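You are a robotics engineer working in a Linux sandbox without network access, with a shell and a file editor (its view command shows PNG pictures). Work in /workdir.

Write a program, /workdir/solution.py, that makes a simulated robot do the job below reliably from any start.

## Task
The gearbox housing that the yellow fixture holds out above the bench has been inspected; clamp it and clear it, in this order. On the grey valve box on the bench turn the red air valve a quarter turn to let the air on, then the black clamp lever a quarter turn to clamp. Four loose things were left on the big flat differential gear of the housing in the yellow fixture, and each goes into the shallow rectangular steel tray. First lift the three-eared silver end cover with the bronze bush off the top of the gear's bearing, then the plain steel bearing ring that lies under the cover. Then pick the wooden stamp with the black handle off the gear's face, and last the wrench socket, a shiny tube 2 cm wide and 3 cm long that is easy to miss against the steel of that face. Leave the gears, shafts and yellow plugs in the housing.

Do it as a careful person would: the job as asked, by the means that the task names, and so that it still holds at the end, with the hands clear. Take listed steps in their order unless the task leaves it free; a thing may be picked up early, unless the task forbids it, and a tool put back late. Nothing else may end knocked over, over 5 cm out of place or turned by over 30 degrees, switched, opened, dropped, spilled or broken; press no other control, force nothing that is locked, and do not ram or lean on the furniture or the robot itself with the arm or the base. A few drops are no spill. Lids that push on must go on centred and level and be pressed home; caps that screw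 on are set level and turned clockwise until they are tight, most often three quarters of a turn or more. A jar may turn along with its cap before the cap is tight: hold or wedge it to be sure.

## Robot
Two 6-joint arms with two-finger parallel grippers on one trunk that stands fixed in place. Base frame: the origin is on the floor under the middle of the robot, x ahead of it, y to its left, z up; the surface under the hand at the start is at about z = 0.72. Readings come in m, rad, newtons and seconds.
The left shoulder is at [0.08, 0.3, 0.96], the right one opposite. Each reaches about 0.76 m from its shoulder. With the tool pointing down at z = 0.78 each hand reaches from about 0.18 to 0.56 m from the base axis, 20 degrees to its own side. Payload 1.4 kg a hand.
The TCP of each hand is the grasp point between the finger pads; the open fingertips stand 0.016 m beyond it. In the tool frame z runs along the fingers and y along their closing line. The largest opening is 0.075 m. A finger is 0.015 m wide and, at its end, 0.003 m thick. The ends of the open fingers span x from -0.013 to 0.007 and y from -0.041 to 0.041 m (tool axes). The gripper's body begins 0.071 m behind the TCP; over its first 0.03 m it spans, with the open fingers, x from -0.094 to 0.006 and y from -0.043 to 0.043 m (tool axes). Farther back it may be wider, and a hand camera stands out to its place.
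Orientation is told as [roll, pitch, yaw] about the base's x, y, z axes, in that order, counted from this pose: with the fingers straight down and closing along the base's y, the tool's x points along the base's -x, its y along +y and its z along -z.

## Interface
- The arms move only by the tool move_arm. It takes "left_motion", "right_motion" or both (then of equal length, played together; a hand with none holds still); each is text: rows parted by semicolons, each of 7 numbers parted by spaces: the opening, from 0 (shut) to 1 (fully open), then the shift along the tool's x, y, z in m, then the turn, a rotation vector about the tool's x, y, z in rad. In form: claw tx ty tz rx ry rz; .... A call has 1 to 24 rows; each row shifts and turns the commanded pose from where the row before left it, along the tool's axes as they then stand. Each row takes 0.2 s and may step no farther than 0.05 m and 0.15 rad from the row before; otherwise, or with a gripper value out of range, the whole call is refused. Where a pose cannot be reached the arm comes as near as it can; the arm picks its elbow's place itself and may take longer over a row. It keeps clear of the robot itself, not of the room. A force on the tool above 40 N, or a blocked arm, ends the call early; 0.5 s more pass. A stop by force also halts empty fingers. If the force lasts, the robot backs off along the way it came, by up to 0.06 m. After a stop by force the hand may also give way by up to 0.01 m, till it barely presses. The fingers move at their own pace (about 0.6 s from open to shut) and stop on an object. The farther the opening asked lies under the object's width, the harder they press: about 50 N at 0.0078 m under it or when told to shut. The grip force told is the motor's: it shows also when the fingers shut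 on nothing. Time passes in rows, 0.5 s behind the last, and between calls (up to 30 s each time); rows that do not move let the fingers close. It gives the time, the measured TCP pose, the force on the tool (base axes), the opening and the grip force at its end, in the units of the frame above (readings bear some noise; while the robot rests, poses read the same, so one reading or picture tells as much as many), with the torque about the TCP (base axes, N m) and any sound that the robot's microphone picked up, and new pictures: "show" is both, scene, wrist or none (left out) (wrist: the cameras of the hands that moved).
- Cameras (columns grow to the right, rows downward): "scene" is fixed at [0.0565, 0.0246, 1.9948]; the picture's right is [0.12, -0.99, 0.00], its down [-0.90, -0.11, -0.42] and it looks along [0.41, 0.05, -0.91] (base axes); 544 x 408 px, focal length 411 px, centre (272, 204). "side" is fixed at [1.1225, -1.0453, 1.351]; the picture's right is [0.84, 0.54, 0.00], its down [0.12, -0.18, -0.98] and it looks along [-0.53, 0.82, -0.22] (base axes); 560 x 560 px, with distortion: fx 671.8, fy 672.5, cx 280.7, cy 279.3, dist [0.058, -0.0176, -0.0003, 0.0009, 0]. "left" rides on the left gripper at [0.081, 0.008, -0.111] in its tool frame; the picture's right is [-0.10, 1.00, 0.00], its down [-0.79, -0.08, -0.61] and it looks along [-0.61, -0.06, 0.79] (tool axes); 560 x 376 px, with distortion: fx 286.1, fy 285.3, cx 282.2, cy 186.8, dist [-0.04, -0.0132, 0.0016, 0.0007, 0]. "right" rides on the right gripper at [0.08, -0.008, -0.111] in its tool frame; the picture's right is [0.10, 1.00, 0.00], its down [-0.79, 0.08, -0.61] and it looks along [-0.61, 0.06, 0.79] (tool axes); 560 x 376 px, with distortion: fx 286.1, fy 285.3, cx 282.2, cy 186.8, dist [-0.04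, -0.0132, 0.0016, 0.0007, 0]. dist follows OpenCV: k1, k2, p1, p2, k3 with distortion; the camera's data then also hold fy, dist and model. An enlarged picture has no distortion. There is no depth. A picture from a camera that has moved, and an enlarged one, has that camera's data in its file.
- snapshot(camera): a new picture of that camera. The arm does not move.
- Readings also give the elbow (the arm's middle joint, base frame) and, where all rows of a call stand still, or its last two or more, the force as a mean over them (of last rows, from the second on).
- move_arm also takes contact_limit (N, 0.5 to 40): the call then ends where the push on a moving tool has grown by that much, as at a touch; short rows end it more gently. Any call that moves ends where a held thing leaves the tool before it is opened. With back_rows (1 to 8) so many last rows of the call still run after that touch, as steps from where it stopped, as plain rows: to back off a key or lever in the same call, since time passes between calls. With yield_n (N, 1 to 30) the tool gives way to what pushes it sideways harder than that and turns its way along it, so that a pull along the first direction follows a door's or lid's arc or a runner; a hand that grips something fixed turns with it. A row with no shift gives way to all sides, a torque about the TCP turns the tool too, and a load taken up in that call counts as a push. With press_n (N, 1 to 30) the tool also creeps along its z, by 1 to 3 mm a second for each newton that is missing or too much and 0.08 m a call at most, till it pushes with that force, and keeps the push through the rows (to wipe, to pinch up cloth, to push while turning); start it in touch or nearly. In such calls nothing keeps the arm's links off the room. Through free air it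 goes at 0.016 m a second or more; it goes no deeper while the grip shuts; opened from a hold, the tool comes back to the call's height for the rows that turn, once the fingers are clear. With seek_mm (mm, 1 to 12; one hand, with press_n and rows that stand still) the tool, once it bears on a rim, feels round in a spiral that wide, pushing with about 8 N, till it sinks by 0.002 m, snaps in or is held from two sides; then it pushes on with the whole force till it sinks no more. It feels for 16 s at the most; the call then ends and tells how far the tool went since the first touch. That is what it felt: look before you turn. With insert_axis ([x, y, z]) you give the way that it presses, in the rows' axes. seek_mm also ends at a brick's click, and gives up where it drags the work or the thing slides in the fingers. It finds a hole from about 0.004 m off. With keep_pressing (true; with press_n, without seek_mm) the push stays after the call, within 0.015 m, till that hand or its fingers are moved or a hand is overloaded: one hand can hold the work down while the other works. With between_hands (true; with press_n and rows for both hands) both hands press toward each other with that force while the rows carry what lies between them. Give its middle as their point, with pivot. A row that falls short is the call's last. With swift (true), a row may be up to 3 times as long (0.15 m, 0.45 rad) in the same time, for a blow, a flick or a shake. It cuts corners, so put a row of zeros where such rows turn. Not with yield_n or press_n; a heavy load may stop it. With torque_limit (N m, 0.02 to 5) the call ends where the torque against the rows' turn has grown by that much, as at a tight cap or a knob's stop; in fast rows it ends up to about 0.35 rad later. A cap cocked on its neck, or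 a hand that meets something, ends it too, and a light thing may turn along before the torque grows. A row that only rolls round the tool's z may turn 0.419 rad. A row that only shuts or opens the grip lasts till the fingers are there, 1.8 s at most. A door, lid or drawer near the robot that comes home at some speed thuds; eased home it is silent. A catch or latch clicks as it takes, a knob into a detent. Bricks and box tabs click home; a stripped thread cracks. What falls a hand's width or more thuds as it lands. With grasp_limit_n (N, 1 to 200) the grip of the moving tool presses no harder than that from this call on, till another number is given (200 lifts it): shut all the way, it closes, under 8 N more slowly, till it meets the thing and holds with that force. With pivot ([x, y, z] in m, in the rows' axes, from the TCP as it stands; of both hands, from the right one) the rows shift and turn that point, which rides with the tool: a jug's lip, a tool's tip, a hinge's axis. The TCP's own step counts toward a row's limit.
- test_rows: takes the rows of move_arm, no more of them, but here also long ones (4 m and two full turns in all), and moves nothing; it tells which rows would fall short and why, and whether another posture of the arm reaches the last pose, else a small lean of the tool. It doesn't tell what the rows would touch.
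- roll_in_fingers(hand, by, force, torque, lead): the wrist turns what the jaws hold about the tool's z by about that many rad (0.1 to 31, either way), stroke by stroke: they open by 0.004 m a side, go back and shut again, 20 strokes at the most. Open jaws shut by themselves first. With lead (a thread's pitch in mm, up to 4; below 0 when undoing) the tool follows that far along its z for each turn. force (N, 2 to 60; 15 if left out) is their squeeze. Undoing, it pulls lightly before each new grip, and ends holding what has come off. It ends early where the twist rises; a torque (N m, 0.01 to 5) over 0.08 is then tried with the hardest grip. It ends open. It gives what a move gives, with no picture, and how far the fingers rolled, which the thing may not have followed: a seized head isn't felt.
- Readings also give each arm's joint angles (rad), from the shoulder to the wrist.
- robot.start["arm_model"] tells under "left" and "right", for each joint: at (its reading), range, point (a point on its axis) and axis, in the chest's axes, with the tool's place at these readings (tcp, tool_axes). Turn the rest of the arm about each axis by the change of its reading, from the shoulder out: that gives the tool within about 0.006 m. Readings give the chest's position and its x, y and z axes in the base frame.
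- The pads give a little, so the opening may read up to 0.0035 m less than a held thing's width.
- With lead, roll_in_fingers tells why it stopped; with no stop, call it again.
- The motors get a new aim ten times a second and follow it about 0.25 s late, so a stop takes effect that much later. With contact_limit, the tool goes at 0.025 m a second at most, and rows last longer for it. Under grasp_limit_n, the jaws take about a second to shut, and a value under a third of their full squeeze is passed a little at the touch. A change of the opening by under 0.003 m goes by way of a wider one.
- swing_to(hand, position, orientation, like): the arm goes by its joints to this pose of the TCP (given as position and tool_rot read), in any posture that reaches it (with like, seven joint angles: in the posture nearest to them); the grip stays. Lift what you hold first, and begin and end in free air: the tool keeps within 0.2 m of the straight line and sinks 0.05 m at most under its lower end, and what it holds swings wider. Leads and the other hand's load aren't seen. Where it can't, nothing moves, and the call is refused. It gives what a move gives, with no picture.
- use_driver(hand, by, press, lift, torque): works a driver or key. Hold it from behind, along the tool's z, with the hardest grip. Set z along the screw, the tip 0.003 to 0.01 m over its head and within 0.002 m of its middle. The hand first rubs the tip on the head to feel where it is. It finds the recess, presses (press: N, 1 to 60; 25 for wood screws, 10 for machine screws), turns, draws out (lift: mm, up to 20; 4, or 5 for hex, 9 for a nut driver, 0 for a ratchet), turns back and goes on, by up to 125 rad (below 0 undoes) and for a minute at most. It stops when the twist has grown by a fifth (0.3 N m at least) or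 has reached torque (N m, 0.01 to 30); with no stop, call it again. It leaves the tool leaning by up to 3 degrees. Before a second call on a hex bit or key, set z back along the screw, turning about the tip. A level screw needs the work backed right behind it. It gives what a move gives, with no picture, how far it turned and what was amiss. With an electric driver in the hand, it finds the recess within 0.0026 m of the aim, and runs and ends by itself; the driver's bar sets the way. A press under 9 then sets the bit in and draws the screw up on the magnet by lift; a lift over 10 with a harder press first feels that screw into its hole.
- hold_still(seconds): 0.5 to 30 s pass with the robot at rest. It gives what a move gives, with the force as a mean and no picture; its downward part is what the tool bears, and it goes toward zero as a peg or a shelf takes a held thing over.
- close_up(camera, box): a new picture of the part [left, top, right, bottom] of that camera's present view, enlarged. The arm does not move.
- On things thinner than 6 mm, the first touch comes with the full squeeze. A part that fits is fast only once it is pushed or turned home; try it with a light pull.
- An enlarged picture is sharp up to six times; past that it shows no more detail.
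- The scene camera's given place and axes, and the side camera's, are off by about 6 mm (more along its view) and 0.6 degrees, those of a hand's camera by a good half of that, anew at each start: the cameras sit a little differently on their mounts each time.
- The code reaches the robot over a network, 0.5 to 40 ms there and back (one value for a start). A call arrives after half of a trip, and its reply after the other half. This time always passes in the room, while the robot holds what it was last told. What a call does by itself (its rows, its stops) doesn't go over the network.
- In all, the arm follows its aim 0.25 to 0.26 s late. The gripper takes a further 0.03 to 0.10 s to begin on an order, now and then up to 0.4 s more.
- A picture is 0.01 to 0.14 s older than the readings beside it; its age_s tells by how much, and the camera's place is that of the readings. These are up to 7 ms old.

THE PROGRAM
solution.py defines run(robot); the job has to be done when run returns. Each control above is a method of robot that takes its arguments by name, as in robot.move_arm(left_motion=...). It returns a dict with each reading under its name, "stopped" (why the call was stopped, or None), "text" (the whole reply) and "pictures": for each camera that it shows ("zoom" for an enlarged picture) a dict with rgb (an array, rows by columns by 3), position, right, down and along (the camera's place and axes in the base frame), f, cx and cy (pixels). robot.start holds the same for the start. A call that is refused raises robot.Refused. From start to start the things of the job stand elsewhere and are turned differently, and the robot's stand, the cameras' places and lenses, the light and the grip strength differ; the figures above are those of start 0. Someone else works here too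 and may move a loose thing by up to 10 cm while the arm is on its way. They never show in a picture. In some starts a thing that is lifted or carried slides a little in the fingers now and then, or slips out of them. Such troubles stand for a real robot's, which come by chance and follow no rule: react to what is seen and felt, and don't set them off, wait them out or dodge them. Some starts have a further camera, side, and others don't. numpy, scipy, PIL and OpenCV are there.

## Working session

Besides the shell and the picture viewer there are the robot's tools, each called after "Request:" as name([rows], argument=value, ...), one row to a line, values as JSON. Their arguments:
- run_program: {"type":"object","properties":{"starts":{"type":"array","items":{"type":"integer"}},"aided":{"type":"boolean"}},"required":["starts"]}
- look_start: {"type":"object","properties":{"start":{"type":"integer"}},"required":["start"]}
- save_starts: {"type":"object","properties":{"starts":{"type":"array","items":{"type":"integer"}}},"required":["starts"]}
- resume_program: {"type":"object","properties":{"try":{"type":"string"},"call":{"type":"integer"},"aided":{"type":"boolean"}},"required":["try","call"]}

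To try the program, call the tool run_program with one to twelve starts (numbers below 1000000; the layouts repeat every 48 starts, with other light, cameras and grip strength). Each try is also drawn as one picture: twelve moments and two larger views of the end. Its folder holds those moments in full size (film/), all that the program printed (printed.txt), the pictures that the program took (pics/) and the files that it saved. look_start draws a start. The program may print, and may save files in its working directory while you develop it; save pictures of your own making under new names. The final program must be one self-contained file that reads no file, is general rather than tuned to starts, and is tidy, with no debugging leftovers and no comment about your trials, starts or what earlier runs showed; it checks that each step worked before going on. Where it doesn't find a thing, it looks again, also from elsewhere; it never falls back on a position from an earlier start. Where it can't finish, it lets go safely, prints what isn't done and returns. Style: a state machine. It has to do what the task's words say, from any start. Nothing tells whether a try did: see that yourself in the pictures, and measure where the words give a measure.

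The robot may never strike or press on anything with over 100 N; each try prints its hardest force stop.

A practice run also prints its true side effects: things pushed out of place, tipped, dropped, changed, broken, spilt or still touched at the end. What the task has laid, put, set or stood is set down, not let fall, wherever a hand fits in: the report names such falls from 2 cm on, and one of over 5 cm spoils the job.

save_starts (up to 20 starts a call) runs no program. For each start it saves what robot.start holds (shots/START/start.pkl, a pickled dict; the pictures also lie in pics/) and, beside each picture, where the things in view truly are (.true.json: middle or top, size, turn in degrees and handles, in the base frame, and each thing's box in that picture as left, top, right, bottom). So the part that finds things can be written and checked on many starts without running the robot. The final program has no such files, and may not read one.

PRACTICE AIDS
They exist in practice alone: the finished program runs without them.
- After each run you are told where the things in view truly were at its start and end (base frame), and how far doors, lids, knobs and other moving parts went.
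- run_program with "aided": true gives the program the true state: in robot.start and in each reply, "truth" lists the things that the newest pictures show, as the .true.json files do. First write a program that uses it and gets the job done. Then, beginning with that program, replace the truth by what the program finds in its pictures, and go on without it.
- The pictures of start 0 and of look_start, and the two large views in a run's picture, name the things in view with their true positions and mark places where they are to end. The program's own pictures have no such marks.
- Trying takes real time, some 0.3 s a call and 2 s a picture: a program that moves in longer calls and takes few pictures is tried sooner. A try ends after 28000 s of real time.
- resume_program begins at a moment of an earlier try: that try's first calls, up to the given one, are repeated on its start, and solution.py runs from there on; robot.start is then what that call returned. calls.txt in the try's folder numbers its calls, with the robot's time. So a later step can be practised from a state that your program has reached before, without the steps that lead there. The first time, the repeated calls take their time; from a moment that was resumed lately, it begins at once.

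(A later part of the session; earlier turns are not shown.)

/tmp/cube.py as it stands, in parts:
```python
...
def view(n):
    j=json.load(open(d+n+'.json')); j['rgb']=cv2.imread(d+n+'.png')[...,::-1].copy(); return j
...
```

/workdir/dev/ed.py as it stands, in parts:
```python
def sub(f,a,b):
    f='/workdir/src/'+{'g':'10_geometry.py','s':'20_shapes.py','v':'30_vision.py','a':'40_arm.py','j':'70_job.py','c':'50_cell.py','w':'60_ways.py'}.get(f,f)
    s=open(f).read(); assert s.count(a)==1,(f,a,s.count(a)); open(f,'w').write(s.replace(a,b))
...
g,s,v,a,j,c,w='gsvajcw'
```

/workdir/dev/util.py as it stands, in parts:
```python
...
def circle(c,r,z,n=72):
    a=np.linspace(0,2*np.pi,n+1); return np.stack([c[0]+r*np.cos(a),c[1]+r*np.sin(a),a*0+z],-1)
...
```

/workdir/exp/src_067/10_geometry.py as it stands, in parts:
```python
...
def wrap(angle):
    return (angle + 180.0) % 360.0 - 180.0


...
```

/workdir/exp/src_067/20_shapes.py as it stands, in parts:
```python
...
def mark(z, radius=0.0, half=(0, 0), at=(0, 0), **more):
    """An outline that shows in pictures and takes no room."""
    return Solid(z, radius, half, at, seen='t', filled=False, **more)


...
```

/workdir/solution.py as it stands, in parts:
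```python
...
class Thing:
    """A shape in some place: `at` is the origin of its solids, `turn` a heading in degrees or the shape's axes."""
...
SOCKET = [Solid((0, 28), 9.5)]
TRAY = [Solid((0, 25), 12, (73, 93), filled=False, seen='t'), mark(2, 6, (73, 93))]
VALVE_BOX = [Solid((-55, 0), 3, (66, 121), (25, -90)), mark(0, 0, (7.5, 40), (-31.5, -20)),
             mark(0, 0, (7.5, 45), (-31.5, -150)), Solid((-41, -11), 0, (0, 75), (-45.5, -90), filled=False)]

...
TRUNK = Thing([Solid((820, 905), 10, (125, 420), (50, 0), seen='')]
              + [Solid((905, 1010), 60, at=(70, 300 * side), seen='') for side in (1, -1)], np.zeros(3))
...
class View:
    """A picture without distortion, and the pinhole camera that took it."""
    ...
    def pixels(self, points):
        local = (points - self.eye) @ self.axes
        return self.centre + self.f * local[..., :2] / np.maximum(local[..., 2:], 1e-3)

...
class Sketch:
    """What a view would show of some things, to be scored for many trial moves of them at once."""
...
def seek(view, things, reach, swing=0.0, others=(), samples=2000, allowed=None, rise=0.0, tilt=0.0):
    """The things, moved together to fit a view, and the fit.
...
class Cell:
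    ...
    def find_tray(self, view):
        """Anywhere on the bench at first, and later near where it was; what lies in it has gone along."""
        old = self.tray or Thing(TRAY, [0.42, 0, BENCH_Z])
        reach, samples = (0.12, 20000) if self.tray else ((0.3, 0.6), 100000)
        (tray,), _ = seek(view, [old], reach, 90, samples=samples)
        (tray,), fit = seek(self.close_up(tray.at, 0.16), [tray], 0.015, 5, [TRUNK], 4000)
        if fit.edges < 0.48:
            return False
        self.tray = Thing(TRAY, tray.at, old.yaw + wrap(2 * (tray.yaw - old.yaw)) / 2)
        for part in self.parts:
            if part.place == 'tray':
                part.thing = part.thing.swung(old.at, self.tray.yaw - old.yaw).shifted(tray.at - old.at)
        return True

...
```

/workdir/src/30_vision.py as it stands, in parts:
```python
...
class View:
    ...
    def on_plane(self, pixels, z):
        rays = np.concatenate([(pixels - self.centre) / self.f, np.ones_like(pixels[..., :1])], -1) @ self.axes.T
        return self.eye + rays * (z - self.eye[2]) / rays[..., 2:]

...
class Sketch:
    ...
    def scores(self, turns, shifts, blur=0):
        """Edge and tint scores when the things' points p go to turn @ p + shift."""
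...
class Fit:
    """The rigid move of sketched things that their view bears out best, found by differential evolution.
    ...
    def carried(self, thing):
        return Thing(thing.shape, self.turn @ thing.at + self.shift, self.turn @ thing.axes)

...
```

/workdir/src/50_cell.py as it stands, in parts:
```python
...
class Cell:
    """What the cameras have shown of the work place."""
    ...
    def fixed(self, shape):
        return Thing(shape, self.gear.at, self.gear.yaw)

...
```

View /workdir/runs/071_start2027/film.png

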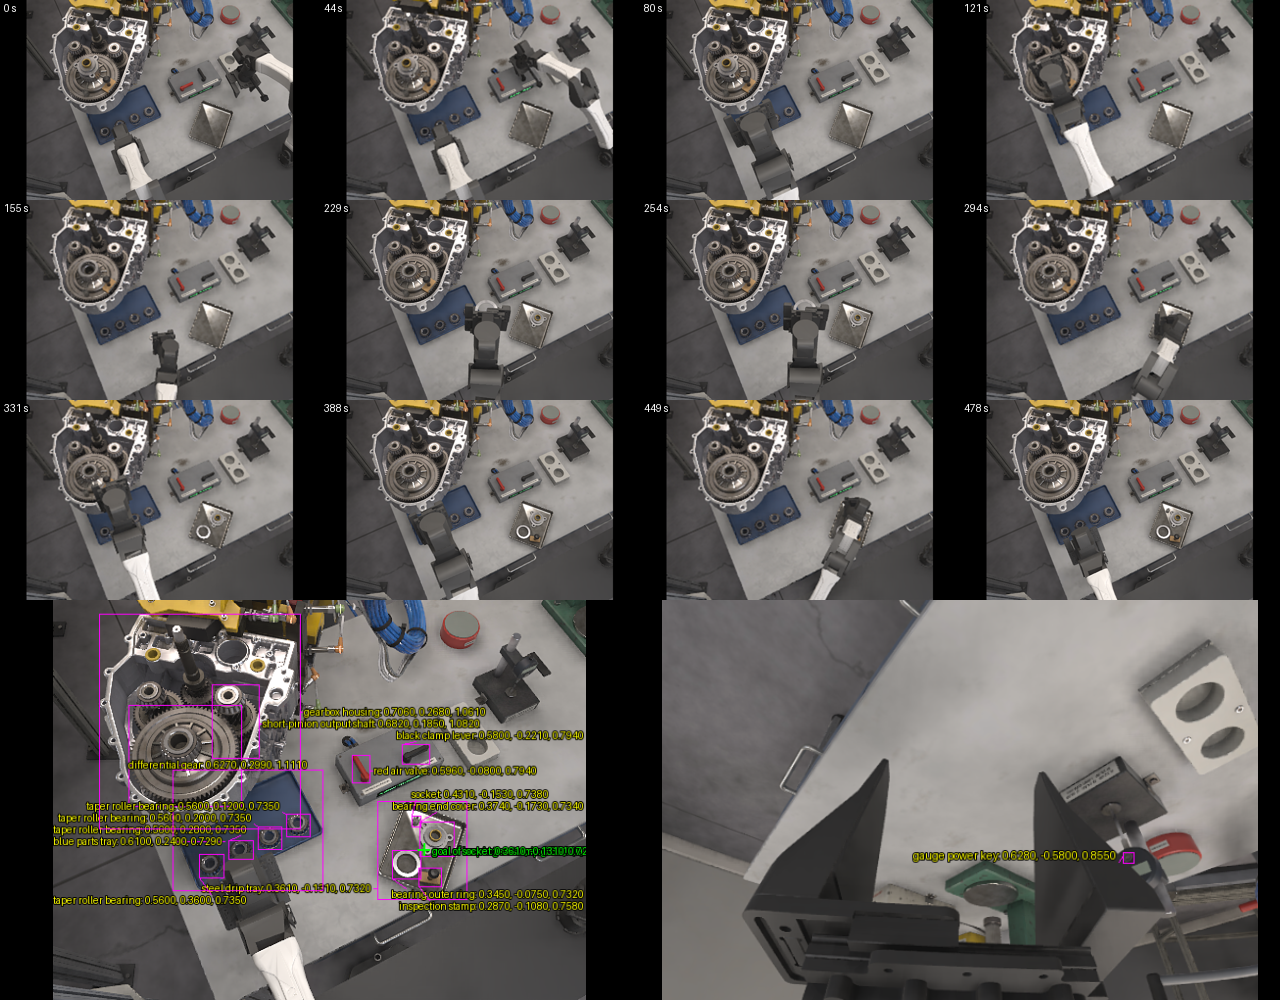

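```bash
cd /workdir; cat src/30_vision.py; ls dev | tr '\n' ' '; cat mk.sh; cat runs/071_start2027/pics/174_zoom.json | head -40 | tr -d '\n '; ls runs/071_start2027/pics | grep json | head -20 | tr '\n' ' '
```

```text
# ---------------------------------------------------------------- pictures and model fitting

class View:
    """A picture without distortion, and the pinhole camera that took it."""

    def __init__(self, picture):
        self.eye = np.array(picture['position'], float)
        self.axes = squared(np.stack([picture[k] for k in ('right', 'down', 'along')], 1))
        self.f = float(picture['f'])
        self.centre = np.array([picture['cx'], picture['cy']]) - 0.5
        self.rgb = np.ascontiguousarray(picture['rgb'])
        self.size = np.array(self.rgb.shape[1::-1])
        if picture.get('dist') is not None:
            ideal = np.array([[self.f, 0, self.centre[0]], [0, self.f, self.centre[1]], [0, 0, 1]])
            real = ideal.copy()
            real[1, 1] = picture.get('fy', self.f)
            maps = cv2.initUndistortRectifyMap(real, np.array(picture['dist'], float), None, ideal,
                                               tuple(self.size), cv2.CV_32FC1)
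            self.rgb = cv2.remap(self.rgb, *maps, cv2.INTER_CUBIC, borderMode=cv2.BORDER_REPLICATE)
        self.tone = np.log(self.rgb.astype(np.float32) + 15)
        self.tone -= np.median(self.tone - self.tone.mean(2, keepdims=True), axis=(0, 1)) + np.median(self.tone)
        self.maps, self.blind = {}, []  # the latter: outlines in the picture of what is in the camera's way

    def placed(self, pose):
        view = copy.copy(self)
        view.eye, view.axes = pose
        return view

    def pixels(self, points):
        local = (points - self.eye) @ self.axes
        return self.centre + self.f * local[..., :2] / np.maximum(local[..., 2:], 1e-3)

    def on_plane(self, pixels, z):
        rays = np.concatenate([(pixels - self.centre) / self.f, np.ones_like(pixels[..., :1])], -1) @ self.axes.T
        return self.eye + rays * (z - self.eye[2]) / rays[..., 2:]

    def shows(self, points, border=2):
        pixels = self.pixels(points)
        return ((pixels > border) & (pixels < self.size - 1 - border)).all(-1)

    def unblocked(self, points):
        mask = np.zeros(self.size[::-1], np.uint8)
        for outline in self.blind:
            cv2.fillConvexPoly(mask, cv2.convexHull(np.int32(outline)), 1)
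        columns, rows = np.int32(np.clip(self.pixels(points), 0, self.size - 1)).T
        return cv2.dilate(mask, np.ones((9, 9)))[rows, columns] == 0

    def covered(self, balls):
        """The pixels that show balls, each given by its centre and radius."""
        mask = np.zeros(self.size[::-1], np.uint8)
        for centre, radius in balls:
            size = self.f * radius / max((centre - self.eye) @ self.axes[:, 2], radius)
            cv2.circle(mask, [int(value) for value in self.pixels(centre)], int(size), 1, -1)
        return mask > 0

    def detail(self):
        """The picture without its shading."""
        return cv2.GaussianBlur(self.tone, (0, 0), 0.8) - cv2.GaussianBlur(self.tone, (0, 0), 2.5)

    def edge_map(self, blur):
        """Edge strength, evened out over the picture, as a vector at twice the edge's angle."""
        if blur not in self.maps:
            tone = cv2.GaussianBlur(self.tone, (0, 0), 1.0)
            du, dv = cv2.Sobel(tone, -1, 1, 0) / 8, cv2.Sobel(tone, -1, 0, 1) / 8
            power = (du * du + dv * dv).mean(2)
            scale = cv2.GaussianBlur(power, (0, 0), 2.5) + 0.5 * power + 0.012 ** 2
            vectors = np.dstack([(dv * dv - du * du).mean(2) / scale, (-2 * du * dv).mean(2) / scale])
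            self.maps[blur] = cv2.GaussianBlur(vectors, (0, 0), blur) if blur else vectors
        return self.maps[blur]

    def tint_map(self, tint):
        """From 0 to 1: how much each pixel has that colour."""
        if tint not in self.maps:
            red, green, blue = cv2.split(cv2.GaussianBlur(self.tone, (0, 0), 0.7))
            self.maps[tint] = {
                'tan': np.exp(-((red - green - 0.19) / 0.12) ** 2 - ((green - blue - 0.42) / 0.24) ** 2),
                'red': np.clip((red - green - np.abs(green - blue) - 0.15) / 0.3, 0, 1),
                'black': np.clip((-np.maximum(red, blue) - 0.15) / 0.5, 0, 1)}[tint]
        return self.maps[tint]


class Sketch:
    """What a view would show of some things, to be scored for many trial moves of them at once."""

    def __init__(self, view, things, others=(), border=4, most=600):
        pairs, tints, spots = map(np.concatenate, zip(*(thing.sketch(view, 2.5) for thing in things)))
        free = view.shows(pairs[:, 0], border) & view.unblocked(pairs[:, 0])
        for thing in (*things, *others):
            free[free] = ~thing.hides(pairs[free, 0], view.eye)
        _, apart = np.unique(view.pixels(pairs[free, 0]) // 3 @ [1, 10000], return_index=True)
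        kept = np.nonzero(free)[0][np.sort(apart)][::len(apart) // most + 1]
        self.view, self.pairs = view, pairs[kept]
        self.spots = {tint: spots[kept][tints[kept] == tint] for tint in sorted(set(tints[kept]) - {None})}

    def scores(self, turns, shifts, blur=0):
        """Edge and tint scores when the things' points p go to turn @ p + shift."""
        view = self.view
        matrices = np.float32(view.axes.T @ turns)
        offsets = np.float32((shifts - view.eye) @ view.axes)[..., None]

        def project(points):
            local = matrices @ np.float32(points.T) + offsets
            scale = np.float32(view.f) / np.maximum(local[:, 2], 1e-3)
            return local[:, 0] * scale + np.float32(view.centre[0]), local[:, 1] * scale + np.float32(view.centre[1])

        if not len(self.pairs):
            return np.zeros((2, len(turns)))
        (u, v), (du, dv) = project(self.pairs[:, 0]), project(self.pairs[:, 1])
        du, dv = du - u, dv - v
        seen = cv2.remap(view.edge_map(blur), u, v, cv2.INTER_LINEAR)
        edges = (seen[..., 0] * (du * du - dv * dv) + seen[..., 1] * 2 * du * dv) / (du * du + dv * dv + 1e-9)
        tints = [cv2.remap(view.tint_map(tint), *project(spots), cv2.INTER_LINEAR).mean(1)
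                 for tint, spots in self.spots.items()]
        return np.array([edges.mean(1), np.mean(tints, axis=0) if tints else np.zeros(len(turns))])

    def information(self, pivot):
        """How firmly the edges pin down a shift and a turn about the pivot: an inverse covariance."""
        points = self.pairs[:, 0]
        pixels = self.view.pixels(points)
        across = (self.view.pixels(self.pairs[:, 1]) - pixels)[:, ::-1] * [1, -1]
        across /= np.linalg.norm(across, axis=1, keepdims=True) + 1e-9
        moves = [*np.eye(3), *(np.cross(axis, points - pivot) for axis in np.eye(3))]
        slopes = np.array([((self.view.pixels(points + 1e-5 * move) - pixels) * across).sum(1) for move in moves]) * 1e5
        return 5 * slopes @ slopes.T / len(points)


class Fit:
    """The rigid move of sketched things that their view bears out best, found by differential evolution.

    The move is a shift (m) and a turn (rad) about the pivot; the columns of `spread` span the likely moves."""

    def __init__(self, sketch, pivot, spread, samples=2000, pull=0.02, allowed=None):
        self.sketch, self.pivot, self.spread = sketch, np.array(pivot, float), np.array(spread, float)
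        self.pull, self.allowed, self.free = pull, allowed, self.spread.any(axis=0)
        random = np.random.default_rng(0)
        pool = random.uniform(-1, 1, (samples, 6))
        if allowed:
            pool = pool[allowed(self.pivot + pool @ self.spread[:3].T)]
        merits = np.concatenate([self.merits(part, 2.5) for part in np.array_split(pool, samples // 500 + 1)])
        size = 120 if samples > 1000 else 50
        pool = pool[np.argsort(-merits)[:size]]
        for blur, rounds, leaders in ((2.5, 12, size // 2), (1.2, 12, size // 4), (0, 22, size // 10)):
            merits = self.merits(pool, blur)
            for _ in range(rounds):
                leader = pool[random.choice(np.argsort(-merits)[:leaders], size)]
                stride = random.uniform(0.2, 0.9, (size, 1))
                near = np.argsort(np.linalg.norm((leader[:, None] - pool) * self.free, axis=2), axis=1)
                a, b = pool[near[np.arange(size), random.integers(0, size // 4, (2, size))]]
                trials = leader + stride * (a - b) + random.normal(0, 0.004 * (blur + 0.3), (size, 6))
                trials = np.clip(trials, -1.5, 1.5)
                gains = self.merits(trials, blur)
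                better = gains > merits
                pool[better], merits[better] = trials[better], gains[better]
        best = pool[merits.argmax()][None]
        (self.turn,), (self.shift,) = self.moves(best)
        self.edges, self.tint = sketch.scores(*self.moves(best))[:, 0]

    def moves(self, trials):
        turns = Rotation.from_rotvec(trials @ self.spread[3:].T).as_matrix()
        return turns, self.pivot - turns @ self.pivot + trials @ self.spread[:3].T

    def merits(self, trials, blur):
        edges, tints = self.sketch.scores(*self.moves(trials), blur)
        merits = edges + (0.05 + 0.1 * blur) * tints - self.pull * trials ** 2 @ self.free
        if self.allowed:
            merits -= ~self.allowed(self.pivot + trials @ self.spread[:3].T)
        return merits

    def carried(self, thing):
        return Thing(thing.shape, self.turn @ thing.at + self.shift, self.turn @ thing.axes)

    def undone(self, pose):
        """A camera's or hand's pose, moved the other way, so that the things may stay where they are."""
        return Pose(self.shift, self.turn).inward(pose)


def seek(view, things, reach, swing=0.0, others=(), samples=2000, allowed=None, rise=0.0, tilt=0.0):
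    """The things, moved together to fit a view, and the fit.

    They slide by up to reach and rise (m), and turn by up to swing and tilt (degrees)."""
    spread = np.r_[np.broadcast_to(reach, 2), rise, np.radians([tilt, tilt, swing])]
    for border, most in ((-999, 150), (4, 600)):
        fit = Fit(Sketch(view, things, others, border, most), things[0].at, np.diag(spread), samples, 0.005, allowed)
        things = [fit.carried(thing) for thing in things]
        spread, samples = np.minimum(spread, np.repeat([0.004, 0.08], 3)), 500
    return things, fit


def likeliest(finds):
    """Of pairs of something and its fit, the one that the picture bears out best."""
    return max(finds, key=lambda find: find[1].edges)


def recognise(view, part, spot, reach, others):
    """How a part lies near a spot on a surface, beside other things, and how well that fits the view.

    It is tried on its rests, and then as leaning on something."""
    steps = np.arange(-reach, reach + 0.001, 0.003)
    shifts = np.array([(x, y, 0) for x, y in product(steps, steps) if math.hypot(x, y) < reach + 0.005])
    shifts = shifts[np.min([other.distance(spot + shifts + UP * 0.015) for other in others], axis=0) > 0.005]
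    if not len(shifts):
        return None, 0.0
    turns, found = np.broadcast_to(np.eye(3), (len(shifts), 3, 3)), []
    for (tilt, twist), play in [(rest, 2) for rest in part.rests] + [(lean, 18) for lean in part.leans]:
        if play > 2 and max(score for _, score in found) > 0.6:
            break
        guesses = []
        for heading in range(0, 360, 15):
            thing = Thing(part.shape, spot, spin(heading) @ rot([0, math.radians(tilt), 0]) @ spin(twist))
            thing = thing.shifted(spot - thing.footprint()[0])
            merits = Sketch(view, [thing], most=150).scores(turns, shifts, 3.0)[0]
            guesses.append((merits.max(), thing.shifted(shifts[merits.argmax()])))
        for _, thing in sorted(guesses, key=lambda guess: -guess[0])[:2]:
            (thing,), fit = seek(view, [thing], 0.005, 10, samples=1000, tilt=play)
            found.append((thing, fit.edges - 0.005 * play))
    return max(found, key=lambda pair: pair[1])


def patches(mask):
    """The middles of the patches in a mask, the largest first."""
    _, _, stats, middles = cv2.connectedComponentsWithStats(np.uint8(mask))
    areas = stats[1:, cv2.CC_STAT_AREA]
    return [middles[1 + k] for k in np.argsort(-areas) if areas[k] >= 8]


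def odd_spot(view, gear, others):
    """Where a small upright thing breaks the circles of the gear's turned face, and how clearly."""
    radii = np.arange(0.057, 0.0895, 0.001)
    face = (gear.at + np.array([level(angle) for angle in np.arange(0, 360, 0.75)])[:, None] * radii[:, None]
            + UP * np.interp(radii, [0.062, 0.065], [0.0095, 0.0005])[:, None])
    tone = cv2.remap(cv2.GaussianBlur(view.tone, (0, 0), 0.8), np.float32(view.pixels(face)), None, cv2.INTER_LINEAR)
    steps = np.abs(2 * tone - np.roll(tone, 2, 0) - np.roll(tone, -2, 0)).mean(2)
    steps = np.clip(steps / np.maximum(np.median(steps, axis=0), np.median(steps) + 1e-4) - 2, 0, 4)
    face = face.reshape(-1, 3)
    hidden = np.any([thing.hides(face, view.eye) for thing in (gear, *others)], axis=0)
    steps[cv2.dilate(np.uint8(hidden).reshape(steps.shape), np.ones((9, 7))) > 0] = 0
    slopes, grid = (view.eye - face) / (view.eye - face)[:, 2:], np.arange(-0.1005, 0.101, 0.001)
    votes = [np.histogram2d(*(face - gear.at + slopes * (z - face[:, 2:])).T[:2], grid, weights=steps.ravel())[0]
             for z in gear.at[2] + np.linspace(0.004, 0.024, 5)]
    votes = cv2.GaussianBlur(np.mean(votes, axis=0), (0, 0), 5)
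    return gear.at + np.r_[grid[list(np.unravel_index(votes.argmax(), votes.shape))] + 0.0005, 0], votes.max()
above.pkl b1.py b2.py b3.py b4.py b5.py b6.py b7.py b8.py base.py debug.py e1.py e2.py e3.py e4.py e5.py e6.py ed.py f1.py f2.py f3.py far.py fk.py g1.py g2.py g3.py hook.py hook2.py hook3.py hook4.py jl.py jl2.py jq.py k2.py kin.py lib.py mkabove.py p1.py p2.py p3.py p4.py q1.py q2.py q3.py q4.py q5.py q6.py r1.py r10.py r11.py r12.py r13.py r14.py r15.py r2.py r3.py r4.py r5.py r6.py r7.py r8.py r9.py rad.py s1.py s2.py sh.py sh2.py st1.py st2.py st3.py st4.py st5.py st6.py st7.py t1.py t10.py t2.py t3.py t4.py t5.py t6.py t7.py t8.py t9.py util.py #!/bin/sh
cd /workdir
if [ "$1" = final ]; then cat src/*.py > solution.py; else cat src/*.py dev/debug.py > solution.py; fi
python -m py_compile solution.py && wc -l solution.py
{"position":[0.1211,0.2833,1.9967],"right":[-0.448,-0.894,0.0],"down":[-0.8238,0.4128,-0.3885],"along":[0.3473,-0.1741,-0.9214],"f":1730.8,"cx":-54.1,"cy":38.6,"age_s":0.114}000_left.json 000_right.json 000_scene.json 000_side.json 001_zoom.json 002_zoom.json 003_zoom.json 007_right.json 033_right.json 051_right.json 071_right.json 075_scene.json 077_scene.json 079_scene.json 084_left.json 087_scene.json 088_zoom.json 090_left.json 094_left.json 099_left.json 
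```

```bash
cd /workdir; cat dev/ed.py; cat > dev/tr1.py <<'E'
import sys, json, glob, os, cv2, numpy as np
sys.path.insert(0,'/workdir')
import solution as S
def load(p):
    d=json.load(open(p[:-4]+'.json')); d['rgb']=cv2.imread(p)[...,::-1].copy(); return S.View(d)
def draw(view, things):
    im=view.rgb[...,::-1].copy()
    for t,c in things:
        for p in view.pixels(S.Sketch(view,[t]).pairs[:,0]): cv2.circle(im,(int(round(p[0])),int(round(p[1]))),0,c,-1)
    return im
if __name__=='__main__':
    d='/workdir/runs/071_start2027/pics/'
    true=S.Thing(S.TRAY,[0.361,-0.131,S.BENCH_Z],41)
    ims=[]
    for n in (3,115,118,121,125,174,177,180,184,217,262,307):
        z=load(d+'%03d_zoom.png'%n); sc=load(d+'%03d_scene.png'%(n-1 if n>3 else 0))
        (t0,),f0=S.seek(sc,[true],0.12,90,samples=20000)
        (t,),f=S.seek(z,[t0],0.015,5,[S.TRUNK],4000)
        (t2,),f2=S.seek(z,[t],0.004,2,[S.TRUNK],4000,rise=0.03)
        print(n,t0.at.round(3),round(t0.yaw,1),round(f0.edges,3),'|',t.at.round(4),round(t.yaw,1),round(f.edges,3),'|',t2.at.round(4),round(f2.edges,3))
        ims.append(draw(z,[(t,(0,0,255))]))
    cv2.imwrite('/tmp/s.png',cv2.resize(np.hstack([ims[0],ims[5]]),None,fx=1.5,fy=1.5))
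E
python3 dev/tr1.py
```

```text
def sub(f,a,b):
    f='/workdir/src/'+{'g':'10_geometry.py','s':'20_shapes.py','v':'30_vision.py','a':'40_arm.py','j':'70_job.py','c':'50_cell.py','w':'60_ways.py'}.get(f,f)
    s=open(f).read(); assert s.count(a)==1,(f,a,s.count(a)); open(f,'w').write(s.replace(a,b))
def between(f,a,z,b):
    f='/workdir/src/'+{'g':'10_geometry.py','s':'20_shapes.py','v':'30_vision.py','a':'40_arm.py','j':'70_job.py','c':'50_cell.py','w':'60_ways.py'}.get(f,f)
    s=open(f).read(); assert s.count(a)==1,(f,a,s.count(a)); i=s.index(a); k=s.index(z,i+1); open(f,'w').write(s[:i]+b+s[k:])
g,s,v,a,j,c,w='gsvajcw'
3 [ 0.362 -0.122  0.72 ] 40.7 0.617 | [ 0.367  -0.1249  0.72  ] 41.1 0.543 | [ 0.3687 -0.1309  0.6973] 0.792
115 [ 0.362 -0.121  0.72 ] 41.0 0.614 | [ 0.3657 -0.1241  0.72  ] 41.5 0.502 | [ 0.3685 -0.131   0.6982] 0.76
118 [ 0.362 -0.121  0.72 ] 41.1 0.618 | [ 0.3644 -0.1251  0.72  ] 41.6 0.468 | [ 0.3687 -0.1314  0.697 ] 0.729
121 [ 0.353 -0.132  0.72 ] 43.1 0.327 | [ 0.3622 -0.123   0.72  ] 41.1 0.444 | [ 0.3645 -0.1255  0.7122] 0.409
125 [ 0.362 -0.121  0.72 ] 41.1 0.61 | [ 0.3659 -0.1258  0.72  ] 42.3 0.464 | [ 0.3684 -0.1307  0.6985] 0.769
174 [ 0.362 -0.121  0.72 ] 41.3 0.609 | [ 0.365  -0.1246  0.72  ] 42.3 0.454 | [ 0.3685 -0.1314  0.6974] 0.711
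177 [ 0.362 -0.121  0.72 ] 40.8 0.618 | [ 0.365  -0.1247  0.72  ] 42.3 0.453 | [ 0.369  -0.1315  0.6963] 0.741
180 [ 0.289 -0.072  0.72 ] 34.0 0.27 | [ 0.2886 -0.0744  0.72  ] 33.7 0.241 | [ 0.2882 -0.0748  0.7191] 0.256
184 [ 0.362 -0.121  0.72 ] 40.9 0.609 | [ 0.3644 -0.1238  0.72  ] 42.4 0.472 | [ 0.3685 -0.1308  0.6981] 0.778
217 [ 0.362 -0.121  0.72 ] 40.9 0.61 | [ 0.365  -0.1244  0.72  ] 42.3 0.456 | [ 0.3685 -0.1309  0.698 ] 0.783
262 [ 0.362 -0.122  0.72 ] 41.2 0.616 | [ 0.3651 -0.1231  0.72  ] 41.5 0.499 | [ 0.3664 -0.1322  0.6993] 0.649
307 [ 0.362 -0.122  0.72 ] 41.1 0.62 | [ 0.3673 -0.1257  0.72  ] 41.0 0.57 | [ 0.3669 -0.1333  0.6963] 0.658
```

View /tmp/s.png

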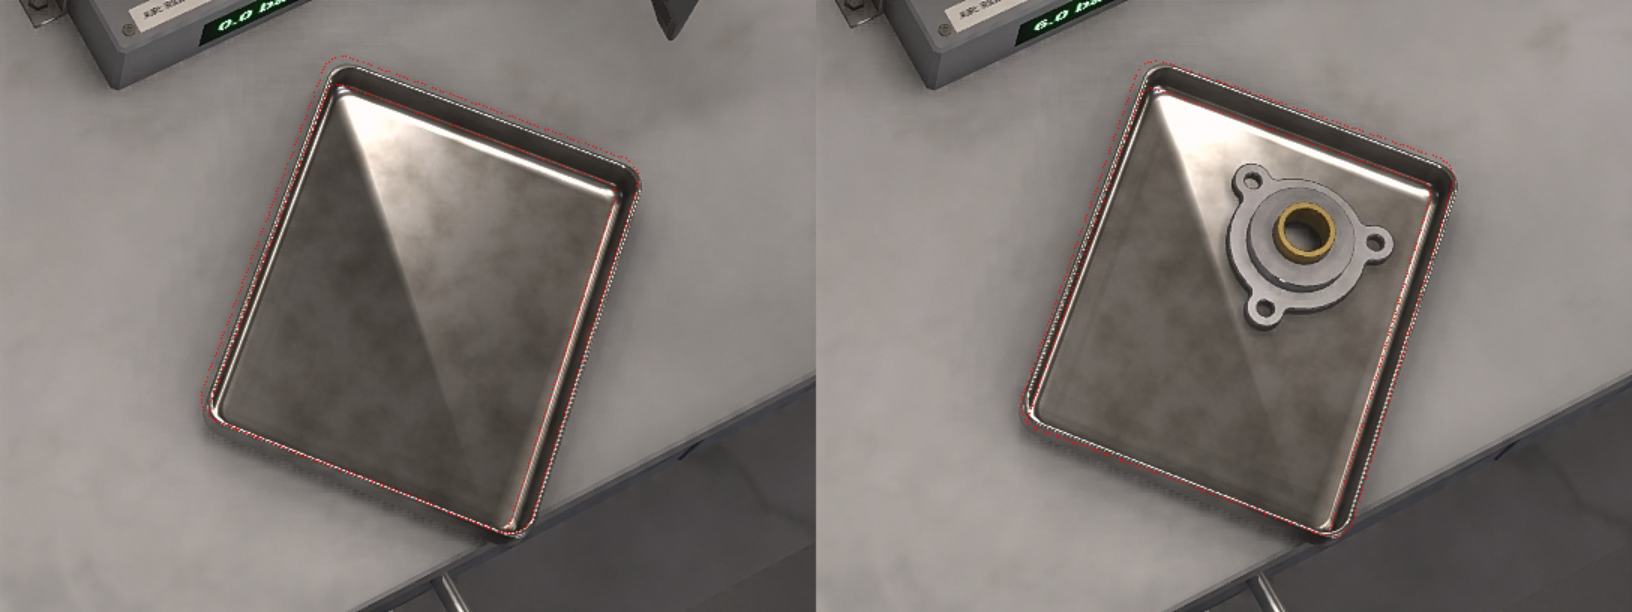

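```bash
cd /workdir; ls -d runs/* | wc -l; ls runs/*/pics/003_zoom.png | wc -l; cat > dev/tr2.py <<'E'
from tr1 import *
import multiprocessing as mp, pickle
class Fake:
    def __init__(s,d):
        s.d=d; s.n=0
        p=json.load(open(d+'000_scene.json')); p['rgb']=cv2.imread(d+'000_scene.png')[...,::-1].copy()
        s.start={'pictures':{'scene':p}}
    def close_up(s,**k):
        s.n+=1; f=s.d+'%03d_zoom'%s.n
        p=json.load(open(f+'.json')); p['rgb']=cv2.imread(f+'.png')[...,::-1].copy(); return {'pictures':{'zoom':p}}
def along(view,things,others=(),reach=0.04):
    ray=things[0].at-view.eye; ray/=np.linalg.norm(ray)
    sp=np.diag([0.004,0.004,0,0,0,np.radians(2)]); sp[:3,2]=ray*reach
    f=S.Fit(S.Sketch(view,things,others),things[0].at,sp,3000,0.005)
    f0=S.Sketch(view,things,others).scores(np.eye(3)[None],np.zeros((1,3)))[0,0]
    return f0,f.edges,(f.carried(things[0]).at-things[0].at)[2]*1000
def one(d):
    try:
        c=S.Cell(Fake(d),[]); ok=[f(c.scene) for f in (c.find_box,c.find_gear,c.find_tray)]
        if not all(ok): return d,ok
        z=[load(d+'%03d_zoom.png'%k) for k in (1,2,3)]
        return d,np.array([along(z[0],[c.box,*c.levers]),along(z[1],[c.fixed(S.HOUSING)],[c.fixed(S.GEAR)]),along(z[1],[c.gear]),along(z[2],[c.tray],[S.TRUNK])])
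    except Exception as e: return d,str(e)
if __name__=='__main__':
    ds={}
    for f in sorted(glob.glob('/workdir/runs/*/pics/003_zoom.png')): ds[f.split('start')[1].split('/')[0]]=f[:-12]
    ds=sorted(ds.values())[-110:]
    with mp.Pool(2) as p: r=p.map(one,ds)
    pickle.dump(r,open('/tmp/tr2.pkl','wb'))
    for d,x in r:
        if not isinstance(x,np.ndarray): print(d,x)
    r=[(d,x) for d,x in r if isinstance(x,np.ndarray)]
    A=np.array([x for _,x in r]); np.set_printoptions(precision=2,suppress=True,linewidth=200)
    for k,n in enumerate(('box','housing','gear','tray')):
        print(n,'fixed',np.percentile(A[:,k,0],[0,2,10,50]),'free',np.percentile(A[:,k,1],[0,2,10,50]),'dz',A[:,k,2].mean().round(1),A[:,k,2].std().round(1))
    print(np.corrcoef(A[:,:,2].T))
    for i in np.argsort(A[:,2,2])[[0,1,2,3,-4,-3,-2,-1]]: print(r[i][0][14:27],A[i].ravel())
E
cd dev; export OMP_NUM_THREADS=1; time python3 tr2.py
```

```text
278
36
/workdir/runs/071_start2015/pics/ [np.True_, np.True_, False]
box fixed [0.52 0.54 0.57 0.67] free [0.52 0.56 0.6  0.69] dz 2.6 7.6
housing fixed [0.31 0.31 0.34 0.47] free [0.65 0.69 0.72 0.76] dz 1.7 7.6
gear fixed [0.29 0.31 0.33 0.4 ] free [0.45 0.49 0.51 0.53] dz 9.1 7.4
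tray fixed [0.51 0.51 0.57 0.64] free [0.65 0.65 0.73 0.86] dz -29.3 13.3
[[1.   0.41 0.52 0.49]
 [0.41 1.   0.91 0.2 ]
 [0.52 0.91 1.   0.36]
 [0.49 0.2  0.36 1.  ]]
070_start2008 [  0.63   0.67  -6.44   0.46   0.76 -18.74   0.35   0.45 -13.85   0.53   0.65 -41.05]
071_start2035 [  0.56   0.59  -5.64   0.55   0.79 -14.6    0.53   0.56  -4.62   0.66   0.81 -41.18]
071_start2019 [  0.6    0.59  -5.41   0.64   0.79  -7.31   0.53   0.54  -2.16   0.65   0.88 -47.  ]
071_start2047 [  0.57   0.67 -13.25   0.62   0.76  -8.52   0.55   0.55  -0.55   0.82   0.98 -45.22]
070_start2016 [  0.69   0.66   2.04   0.46   0.71  10.05   0.39   0.55  18.77   0.64   0.97 -30.66]
069_start7029 [  0.72   0.72   1.33   0.33   0.77  12.76   0.32   0.56  18.94   0.76   0.9  -26.98]
070_start2028 [  0.64   0.66   9.76   0.31   0.77  13.06   0.29   0.53  20.06   0.7    0.81 -19.74]
069_start7022 [  0.64   0.72  18.24   0.35   0.71  10.18   0.33   0.53  20.66   0.61   0.83 -25.11]
real	1m14.984s
user	2m11.688s
sys	0m1.236s
```

```bash
cd /workdir; cat > dev/tr3.py <<'E'
from tr2 import *
from itertools import product
G=[(12,6)]+list(product((9,10,11),(2,3,4,5)))
def one(d):
    sc=load(d+'000_scene.png'); z=load(d+'003_zoom.png')
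    (t,),f=S.seek(sc,[S.Thing(S.TRAY,[0.42,0,S.BENCH_Z])],(0.3,0.6),90,samples=100000)
    out=[]
    for a,b in G:
        shape=[S.mark(25,a,(73,93)),S.mark(2,b,(73,93))]
        (t2,),f=S.seek(z,[S.Thing(shape,t.at,t.yaw)],0.015,5,[S.TRUNK],4000)
        out.append([f.edges,*(t2.at-t.at)[:2]*1000,t2.yaw-t.yaw])
    return np.array(out)
if __name__=='__main__':
    ds=[f[:-12] for f in sorted(glob.glob('/workdir/runs/*/pics/003_zoom.png'))]
    with mp.Pool(2) as p: A=np.array(p.map(one,ds))
    np.set_printoptions(precision=2,suppress=True,linewidth=200)
    for k,g in enumerate(G): print(g,np.percentile(A[:,k,0],[0,3,10,50]),A[:,k,1:].std(0))
E
cd dev; export OMP_NUM_THREADS=1; time python3 tr3.py; sed -n 95,214p ../src/10_geometry.py
```

```text
(12, 6) [0.33 0.5  0.55 0.64] [3.74 3.57 1.25]
(9, 2) [0.24 0.45 0.51 0.64] [3.   2.83 1.2 ]
(9, 3) [0.26 0.52 0.59 0.7 ] [3.25 2.97 1.36]
(9, 4) [0.27 0.6  0.66 0.77] [3.29 3.03 1.27]
(9, 5) [0.29 0.63 0.67 0.73] [3.3  2.97 1.28]
(10, 2) [0.29 0.48 0.54 0.63] [3.03 2.57 1.27]
(10, 3) [0.3  0.52 0.62 0.73] [2.69 2.75 1.1 ]
(10, 4) [0.28 0.58 0.61 0.76] [3.36 2.94 1.3 ]
(10, 5) [0.28 0.62 0.66 0.75] [3.23 2.91 1.24]
(11, 2) [0.28 0.38 0.46 0.6 ] [3.   2.7  1.15]
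(11, 3) [0.27 0.52 0.54 0.62] [2.95 2.63 1.16]
(11, 4) [0.25 0.52 0.6  0.68] [2.75 2.77 0.92]
(11, 5) [0.28 0.57 0.59 0.7 ] [3.16 3.18 1.26]
        turn = rot([0.0, -math.radians(angle), 0.0])
        return self.outward(Pose(WRIST - turn @ WRIST, turn))

    def swung(self, centre, angle):
        return Pose(centre + spin(angle) @ (self.at - centre), spin(angle) @ self.axes)


def sample_line(line, spacing):
    """Evenly spaced points of a polyline, each with a second point a little farther on."""
    run = np.r_[0, np.cumsum(np.linalg.norm(np.diff(line, axis=0), axis=1))]
    count = max(1, round(run[-1] / spacing))
    steps = (np.arange(count)[:, None] + 0.5) * run[-1] / count + [0.0, 3e-4]
    return np.stack([np.interp(steps, run, line[:, k]) for k in range(3)], -1)


class Solid:
    """An upright prism or cone, in millimetres: a rectangle grown by a radius that may taper from foot to top.

    `seen` names the edges that show in pictures: foot, top, sides."""

    def __init__(self, z, radius=0.0, half=(0, 0), at=(0, 0), seen='fts', tint=None, filled=True, turn=0,
                 arc=(0, 360), bore=0.0):
        self.z, self.radius, self.bore, self.half, self.at = (np.broadcast_to(pair, 2) / 1000.0
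                                                              for pair in (z, radius, bore, half, at))
        self.seen, self.tint, self.filled, self.axes = seen, tint, filled, spin(turn)[:2, :2]
        self.middle = np.r_[self.at, self.z.mean()]
        angles = np.radians(np.linspace(*arc, 73) + 0.01)
        rays = np.stack([np.cos(angles), np.sin(angles)], 1)
        self.loops = [np.c_[(np.sign(rays) * self.half + size * rays) @ self.axes.T + self.at, np.full(73, height)]
                      for sizes in (self.radius, self.bore)[:1 + self.bore.any()]
                      for size, height in zip(sizes, self.z)]

    def edges(self, eye, spacing):
        foot, top = self.loops[:2]
        shown = [line for line, key in zip(self.loops, 'ftft') if key in self.seen]
        if 's' in self.seen:
            sight, middle = foot + top - 2 * eye, self.middle - eye
            spread = sight @ np.cross(middle, UP) / (sight @ middle)
            shown += [np.array([foot[i], top[i]]) for i in (spread.argmin(), spread.argmax())]
        return np.concatenate([sample_line(line, spacing) for line in shown])

    def distance(self, points):
        flat = np.abs((points[..., :2] - self.at) @ self.axes) - self.half
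        x, y, z = flat[..., 0], flat[..., 1], points[..., 2]
        out = np.hypot(np.maximum(x, 0), np.maximum(y, 0)) + np.minimum(np.maximum(x, y), 0)
        across = out - np.interp(z, self.z, self.radius)
        if self.bore.any():
            across = np.maximum(across, np.interp(z, self.z, self.bore) - out)
        along = np.maximum(self.z[0] - z, z - self.z[1])
        return np.where(along > 0, np.hypot(np.maximum(across, 0), along), np.maximum(across, along))


class Wire:
    """An edge through given points, in millimetres."""
    seen, tint, filled, middle = True, None, False, np.zeros(3)

    def __init__(self, points):
        self.points = np.array(points) / 1000.0

    def edges(self, eye, spacing):
        return sample_line(self.points, spacing)


class Thing:
    """A shape in some place: `at` is the origin of its solids, `turn` a heading in degrees or the shape's axes."""

    def __init__(self, shape, at, turn=0.0):
        self.shape, self.at = shape, np.array(at, float)
        self.axes = turn if np.ndim(turn) else spin(turn)
        self.yaw, self.upright = bearing(self.axes[:, 0]), self.axes[2, 2] > 0.99

    def world(self, local):
        return self.at + np.asarray(local, float) @ self.axes.T

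    def local(self, points):
        return (points - self.at) @ self.axes

    def hull(self):
        return self.world(np.concatenate([line for solid in self.shape for line in solid.loops]))

    def footprint(self):
        """The middle of the circle that it stands in, at the height of its lowest point, and that circle's radius."""
        hull = self.hull()
        middle, radius = cv2.minEnclosingCircle(np.float32(hull[:, :2] * 1000))
        return np.r_[np.divide(middle, 1000), hull[:, 2].min()], radius / 1000

    def plinth(self, height):
        """A disc over its footprint, so many millimetres high."""
        at, size = self.footprint()
        return Thing([Solid((-20, height), 1000 * size)], at)

    def shifted(self, shift):
        return Thing(self.shape, self.at + shift, self.axes)

    def swung(self, centre, angle):
        return Thing(self.shape, *Pose(self.at, self.axes).swung(centre, angle))

    def distance(self, points):
        local = self.local(points)
        return np.min([s.distance(local) for s in self.shape if s.filled] + [np.ones(local.shape[:-1])], axis=0)

    def hides(self, points, eye):
        sight = (eye - points) / np.linalg.norm(eye - points, axis=1, keepdims=True)
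        rays = self.local(points[:, None] + sight[:, None] * np.geomspace(0.002, 0.13, 20)[:, None])
        hidden = np.zeros(len(points), bool)
        for solid in self.shape:
            if solid.filled:
                near = np.abs(rays[..., 2] - solid.middle[2]) < np.ptp(solid.z) / 2
                hidden[np.nonzero(near)[0][solid.distance(rays[near]) < -0.0003]] = True
        return hidden

    def sketch(self, view, pixels):
        """Pairs of neighbouring points on the edges, with the tint and a spot inside the solid that each is on.

        Tints count only while the thing stands upright."""
        spacing = pixels * np.linalg.norm(self.at - view.eye) / view.f
        parts = [(solid, solid.edges(self.local(view.eye), spacing)) for solid in self.shape if solid.seen]
        return (self.world(np.concatenate([pairs for _, pairs in parts])),
                np.array([solid.tint if self.upright else None for solid, pairs in parts for _ in pairs]),
                self.world(np.concatenate([0.6 * pairs[:, 0] + 0.4 * solid.middle for solid, pairs in parts])))
real	1m4.406s
user	1m53.442s
sys	0m0.308s
```

```bash
cd /workdir; cat > dev/tr4.py <<'E'
from tr2 import *
NEW=[S.mark(25,9.5,(73,93)),S.mark(2,4.7,(73,93))]
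def one(d):
    sc=load(d+'000_scene.png'); z=load(d+'003_zoom.png')
    (t,),f=S.seek(sc,[S.Thing(S.TRAY,[0.42,0,S.BENCH_Z])],(0.3,0.6),90,samples=100000)
    if '2015' in d: t=S.Thing(S.TRAY,[0.329,-0.163,0.72],4)
    out=[]
    for p in sorted(glob.glob(d+'*_zoom.png'))[2:]:
        n=int(os.path.basename(p)[:3]); q=d+'%03d_scene.png'%(n-1 if n>3 else 0)
        if not os.path.exists(q): continue
        z=load(p); mid=z.on_plane(z.size/2,0.72); r=204*np.linalg.norm(mid-z.eye)/z.f
        if abs(r-0.16)>0.006 or np.linalg.norm(mid-t.at)>0.25: continue
        (t0,),f0=S.seek(load(q),[t],0.12,90,samples=20000)
        row=[]
        for shape in (S.TRAY,NEW):
            (t2,),f=S.seek(z,[S.Thing(shape,t0.at,t0.yaw)],0.015,5,[S.TRUNK],4000)
            row+=[f.edges,np.linalg.norm(t2.at-t.at)*1000,abs(S.wrap(2*(t2.yaw-t.yaw))/2)]
        (t3,),f3=S.seek(z,[S.Thing(NEW,t2.at,t2.yaw+90)],0.02,5,[S.TRUNK],4000)
        out.append((p,row+[f3.edges]))
    return out
if __name__=='__main__':
    ds=[f[:-12] for f in sorted(glob.glob('/workdir/runs/*/pics/003_zoom.png'))]
    with mp.Pool(2) as p: R=sum(p.map(one,ds),[])
    np.set_printoptions(precision=2,suppress=True,linewidth=200)
    A=np.array([r for _,r in R]); good=(A[:,4]<14)&(A[:,5]<5)
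    print(len(A),good.sum(),'old',np.percentile(A[good,0],[0,2,10,50]),(A[good,0]<0.48).sum(),'new',np.percentile(A[good,3],[0,2,10,50]),(A[good,3]<0.48).sum())
    print('turned 90',np.percentile(A[good,6],[50,90,98,100]))
    for p,r in R:
        if not(r[4]<14 and r[5]<5) or r[3]<0.55: print(p[14:],np.array(r))
E
cd dev; export OMP_NUM_THREADS=1; time python3 tr4.py
```

```text
286 264 old [0.4  0.45 0.51 0.63] 22 new [0.45 0.58 0.68 0.77] 1
turned 90 [0.36 0.44 0.5  0.52]
069_start7027/pics/244_zoom.png [ 0.45 13.09  0.78  0.54  7.83  0.85  0.28]
069_start7027/pics/270_zoom.png [ 0.42 13.24  0.85  0.45  8.19  0.92  0.26]
071_start2015/pics/003_zoom.png [ 0.71 20.84  0.37  0.89 20.29  0.45  0.61]
071_start2015/pics/144_zoom.png [ 0.69 20.64  0.53  0.77 20.24  0.45  0.36]
071_start2015/pics/188_zoom.png [ 0.7  20.65  0.51  0.79 20.26  0.5   0.3 ]
071_start2015/pics/233_zoom.png [ 0.7  20.64  0.45  0.78 20.23  0.53  0.3 ]
071_start2015/pics/280_zoom.png [ 0.7  20.65  0.52  0.78 20.28  0.45  0.3 ]
071_start2015/pics/302_zoom.png [ 0.7  20.63  0.52  0.78 20.32  0.45  0.31]
071_start2015/pics/306_zoom.png [ 0.71 20.64  0.52  0.79 20.25  0.48  0.29]
071_start2015/pics/310_zoom.png [ 0.69 20.59  0.5   0.77 20.21  0.48  0.3 ]
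071_start2027/pics/121_zoom.png [0.44 2.09 0.29 0.53 3.46 0.39 0.3 ]
071_start2027/pics/180_zoom.png [ 0.25 87.37  6.83  0.26 84.78  6.14  0.24]
071_start2027/pics/190_zoom.png [ 0.21 81.66  7.41  0.25 79.01  6.46  0.23]
071_start2027/pics/200_zoom.png [ 0.25 83.75  6.03  0.27 81.8   6.77  0.23]
071_start2027/pics/210_zoom.png [ 0.26 79.22  6.19  0.28 77.94  6.72  0.15]
071_start2027/pics/337_zoom.png [ 0.25 28.46 12.58  0.23 25.67 14.9   0.19]
071_start2035/pics/003_zoom.png [ 0.66 22.31  6.27  0.72 19.66  6.07  0.31]
071_start2035/pics/108_zoom.png [ 0.52 22.32  6.02  0.67 19.49  6.03  0.31]
071_start2035/pics/111_zoom.png [ 0.42 22.18  6.06  0.57 20.07  6.27  0.49]
071_start2035/pics/114_zoom.png [ 0.64 22.37  6.32  0.75 19.85  6.1   0.33]
071_start2035/pics/164_zoom.png [ 0.45 21.25  4.95  0.69 19.51  6.12  0.32]
071_start2035/pics/167_zoom.png [ 0.33 20.8   4.85  0.55 20.04  6.25  0.49]
071_start2035/pics/170_zoom.png [ 0.64 22.33  6.27  0.74 19.8   6.14  0.33]
071_start2035/pics/218_zoom.png [ 0.61 22.3   6.24  0.75 19.71  6.17  0.33]
071_start2035/pics/261_zoom.png [ 0.56 22.57  6.18  0.71 20.09  6.24  0.34]
real	2m58.759s
user	5m6.490s
sys	0m1.454s
```

```bash
cd /workdir; cp solution.py dev/final_071.py; cd dev; export PYTHONPATH=.:$PYTHONPATH; python3 - <<'E'
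from ed import *
sub(s,"""mark(2, 6, (73, 93))]
""","""mark(2, 6, (73, 93))]
TRAY_GLEAM = [mark(25, 9.5, (73, 93)), mark(2, 4.7, (73, 93))]  # the lines that stand out in a close-up from above
""")
sub(c,"""        (tray,), fit = seek(self.close_up(tray.at, 0.16), [tray], 0.015, 5, [TRUNK], 4000)
        if fit.edges < 0.48:""","""        view = self.close_up(tray.at, 0.16)
        (tray,), fit = seek(view, [Thing(TRAY_GLEAM, tray.at, tray.yaw)], 0.015, 5, [TRUNK], 4000)
        if fit.edges < 0.5:""")
E
cd ..; ./mk.sh final; diff solution.py dev/final_071.py; awk 'length>120' solution.py | wc -l
```

```text
1772 solution.py
255d254
< TRAY_GLEAM = [mark(25, 9.5, (73, 93)), mark(2, 4.7, (73, 93))]  # the lines that stand out in a close-up from above
991,993c990,991
<         view = self.close_up(tray.at, 0.16)
<         (tray,), fit = seek(view, [Thing(TRAY_GLEAM, tray.at, tray.yaw)], 0.015, 5, [TRUNK], 4000)
<         if fit.edges < 0.5:
---
>         (tray,), fit = seek(self.close_up(tray.at, 0.16), [tray], 0.015, 5, [TRUNK], 4000)
>         if fit.edges < 0.48:
0
```

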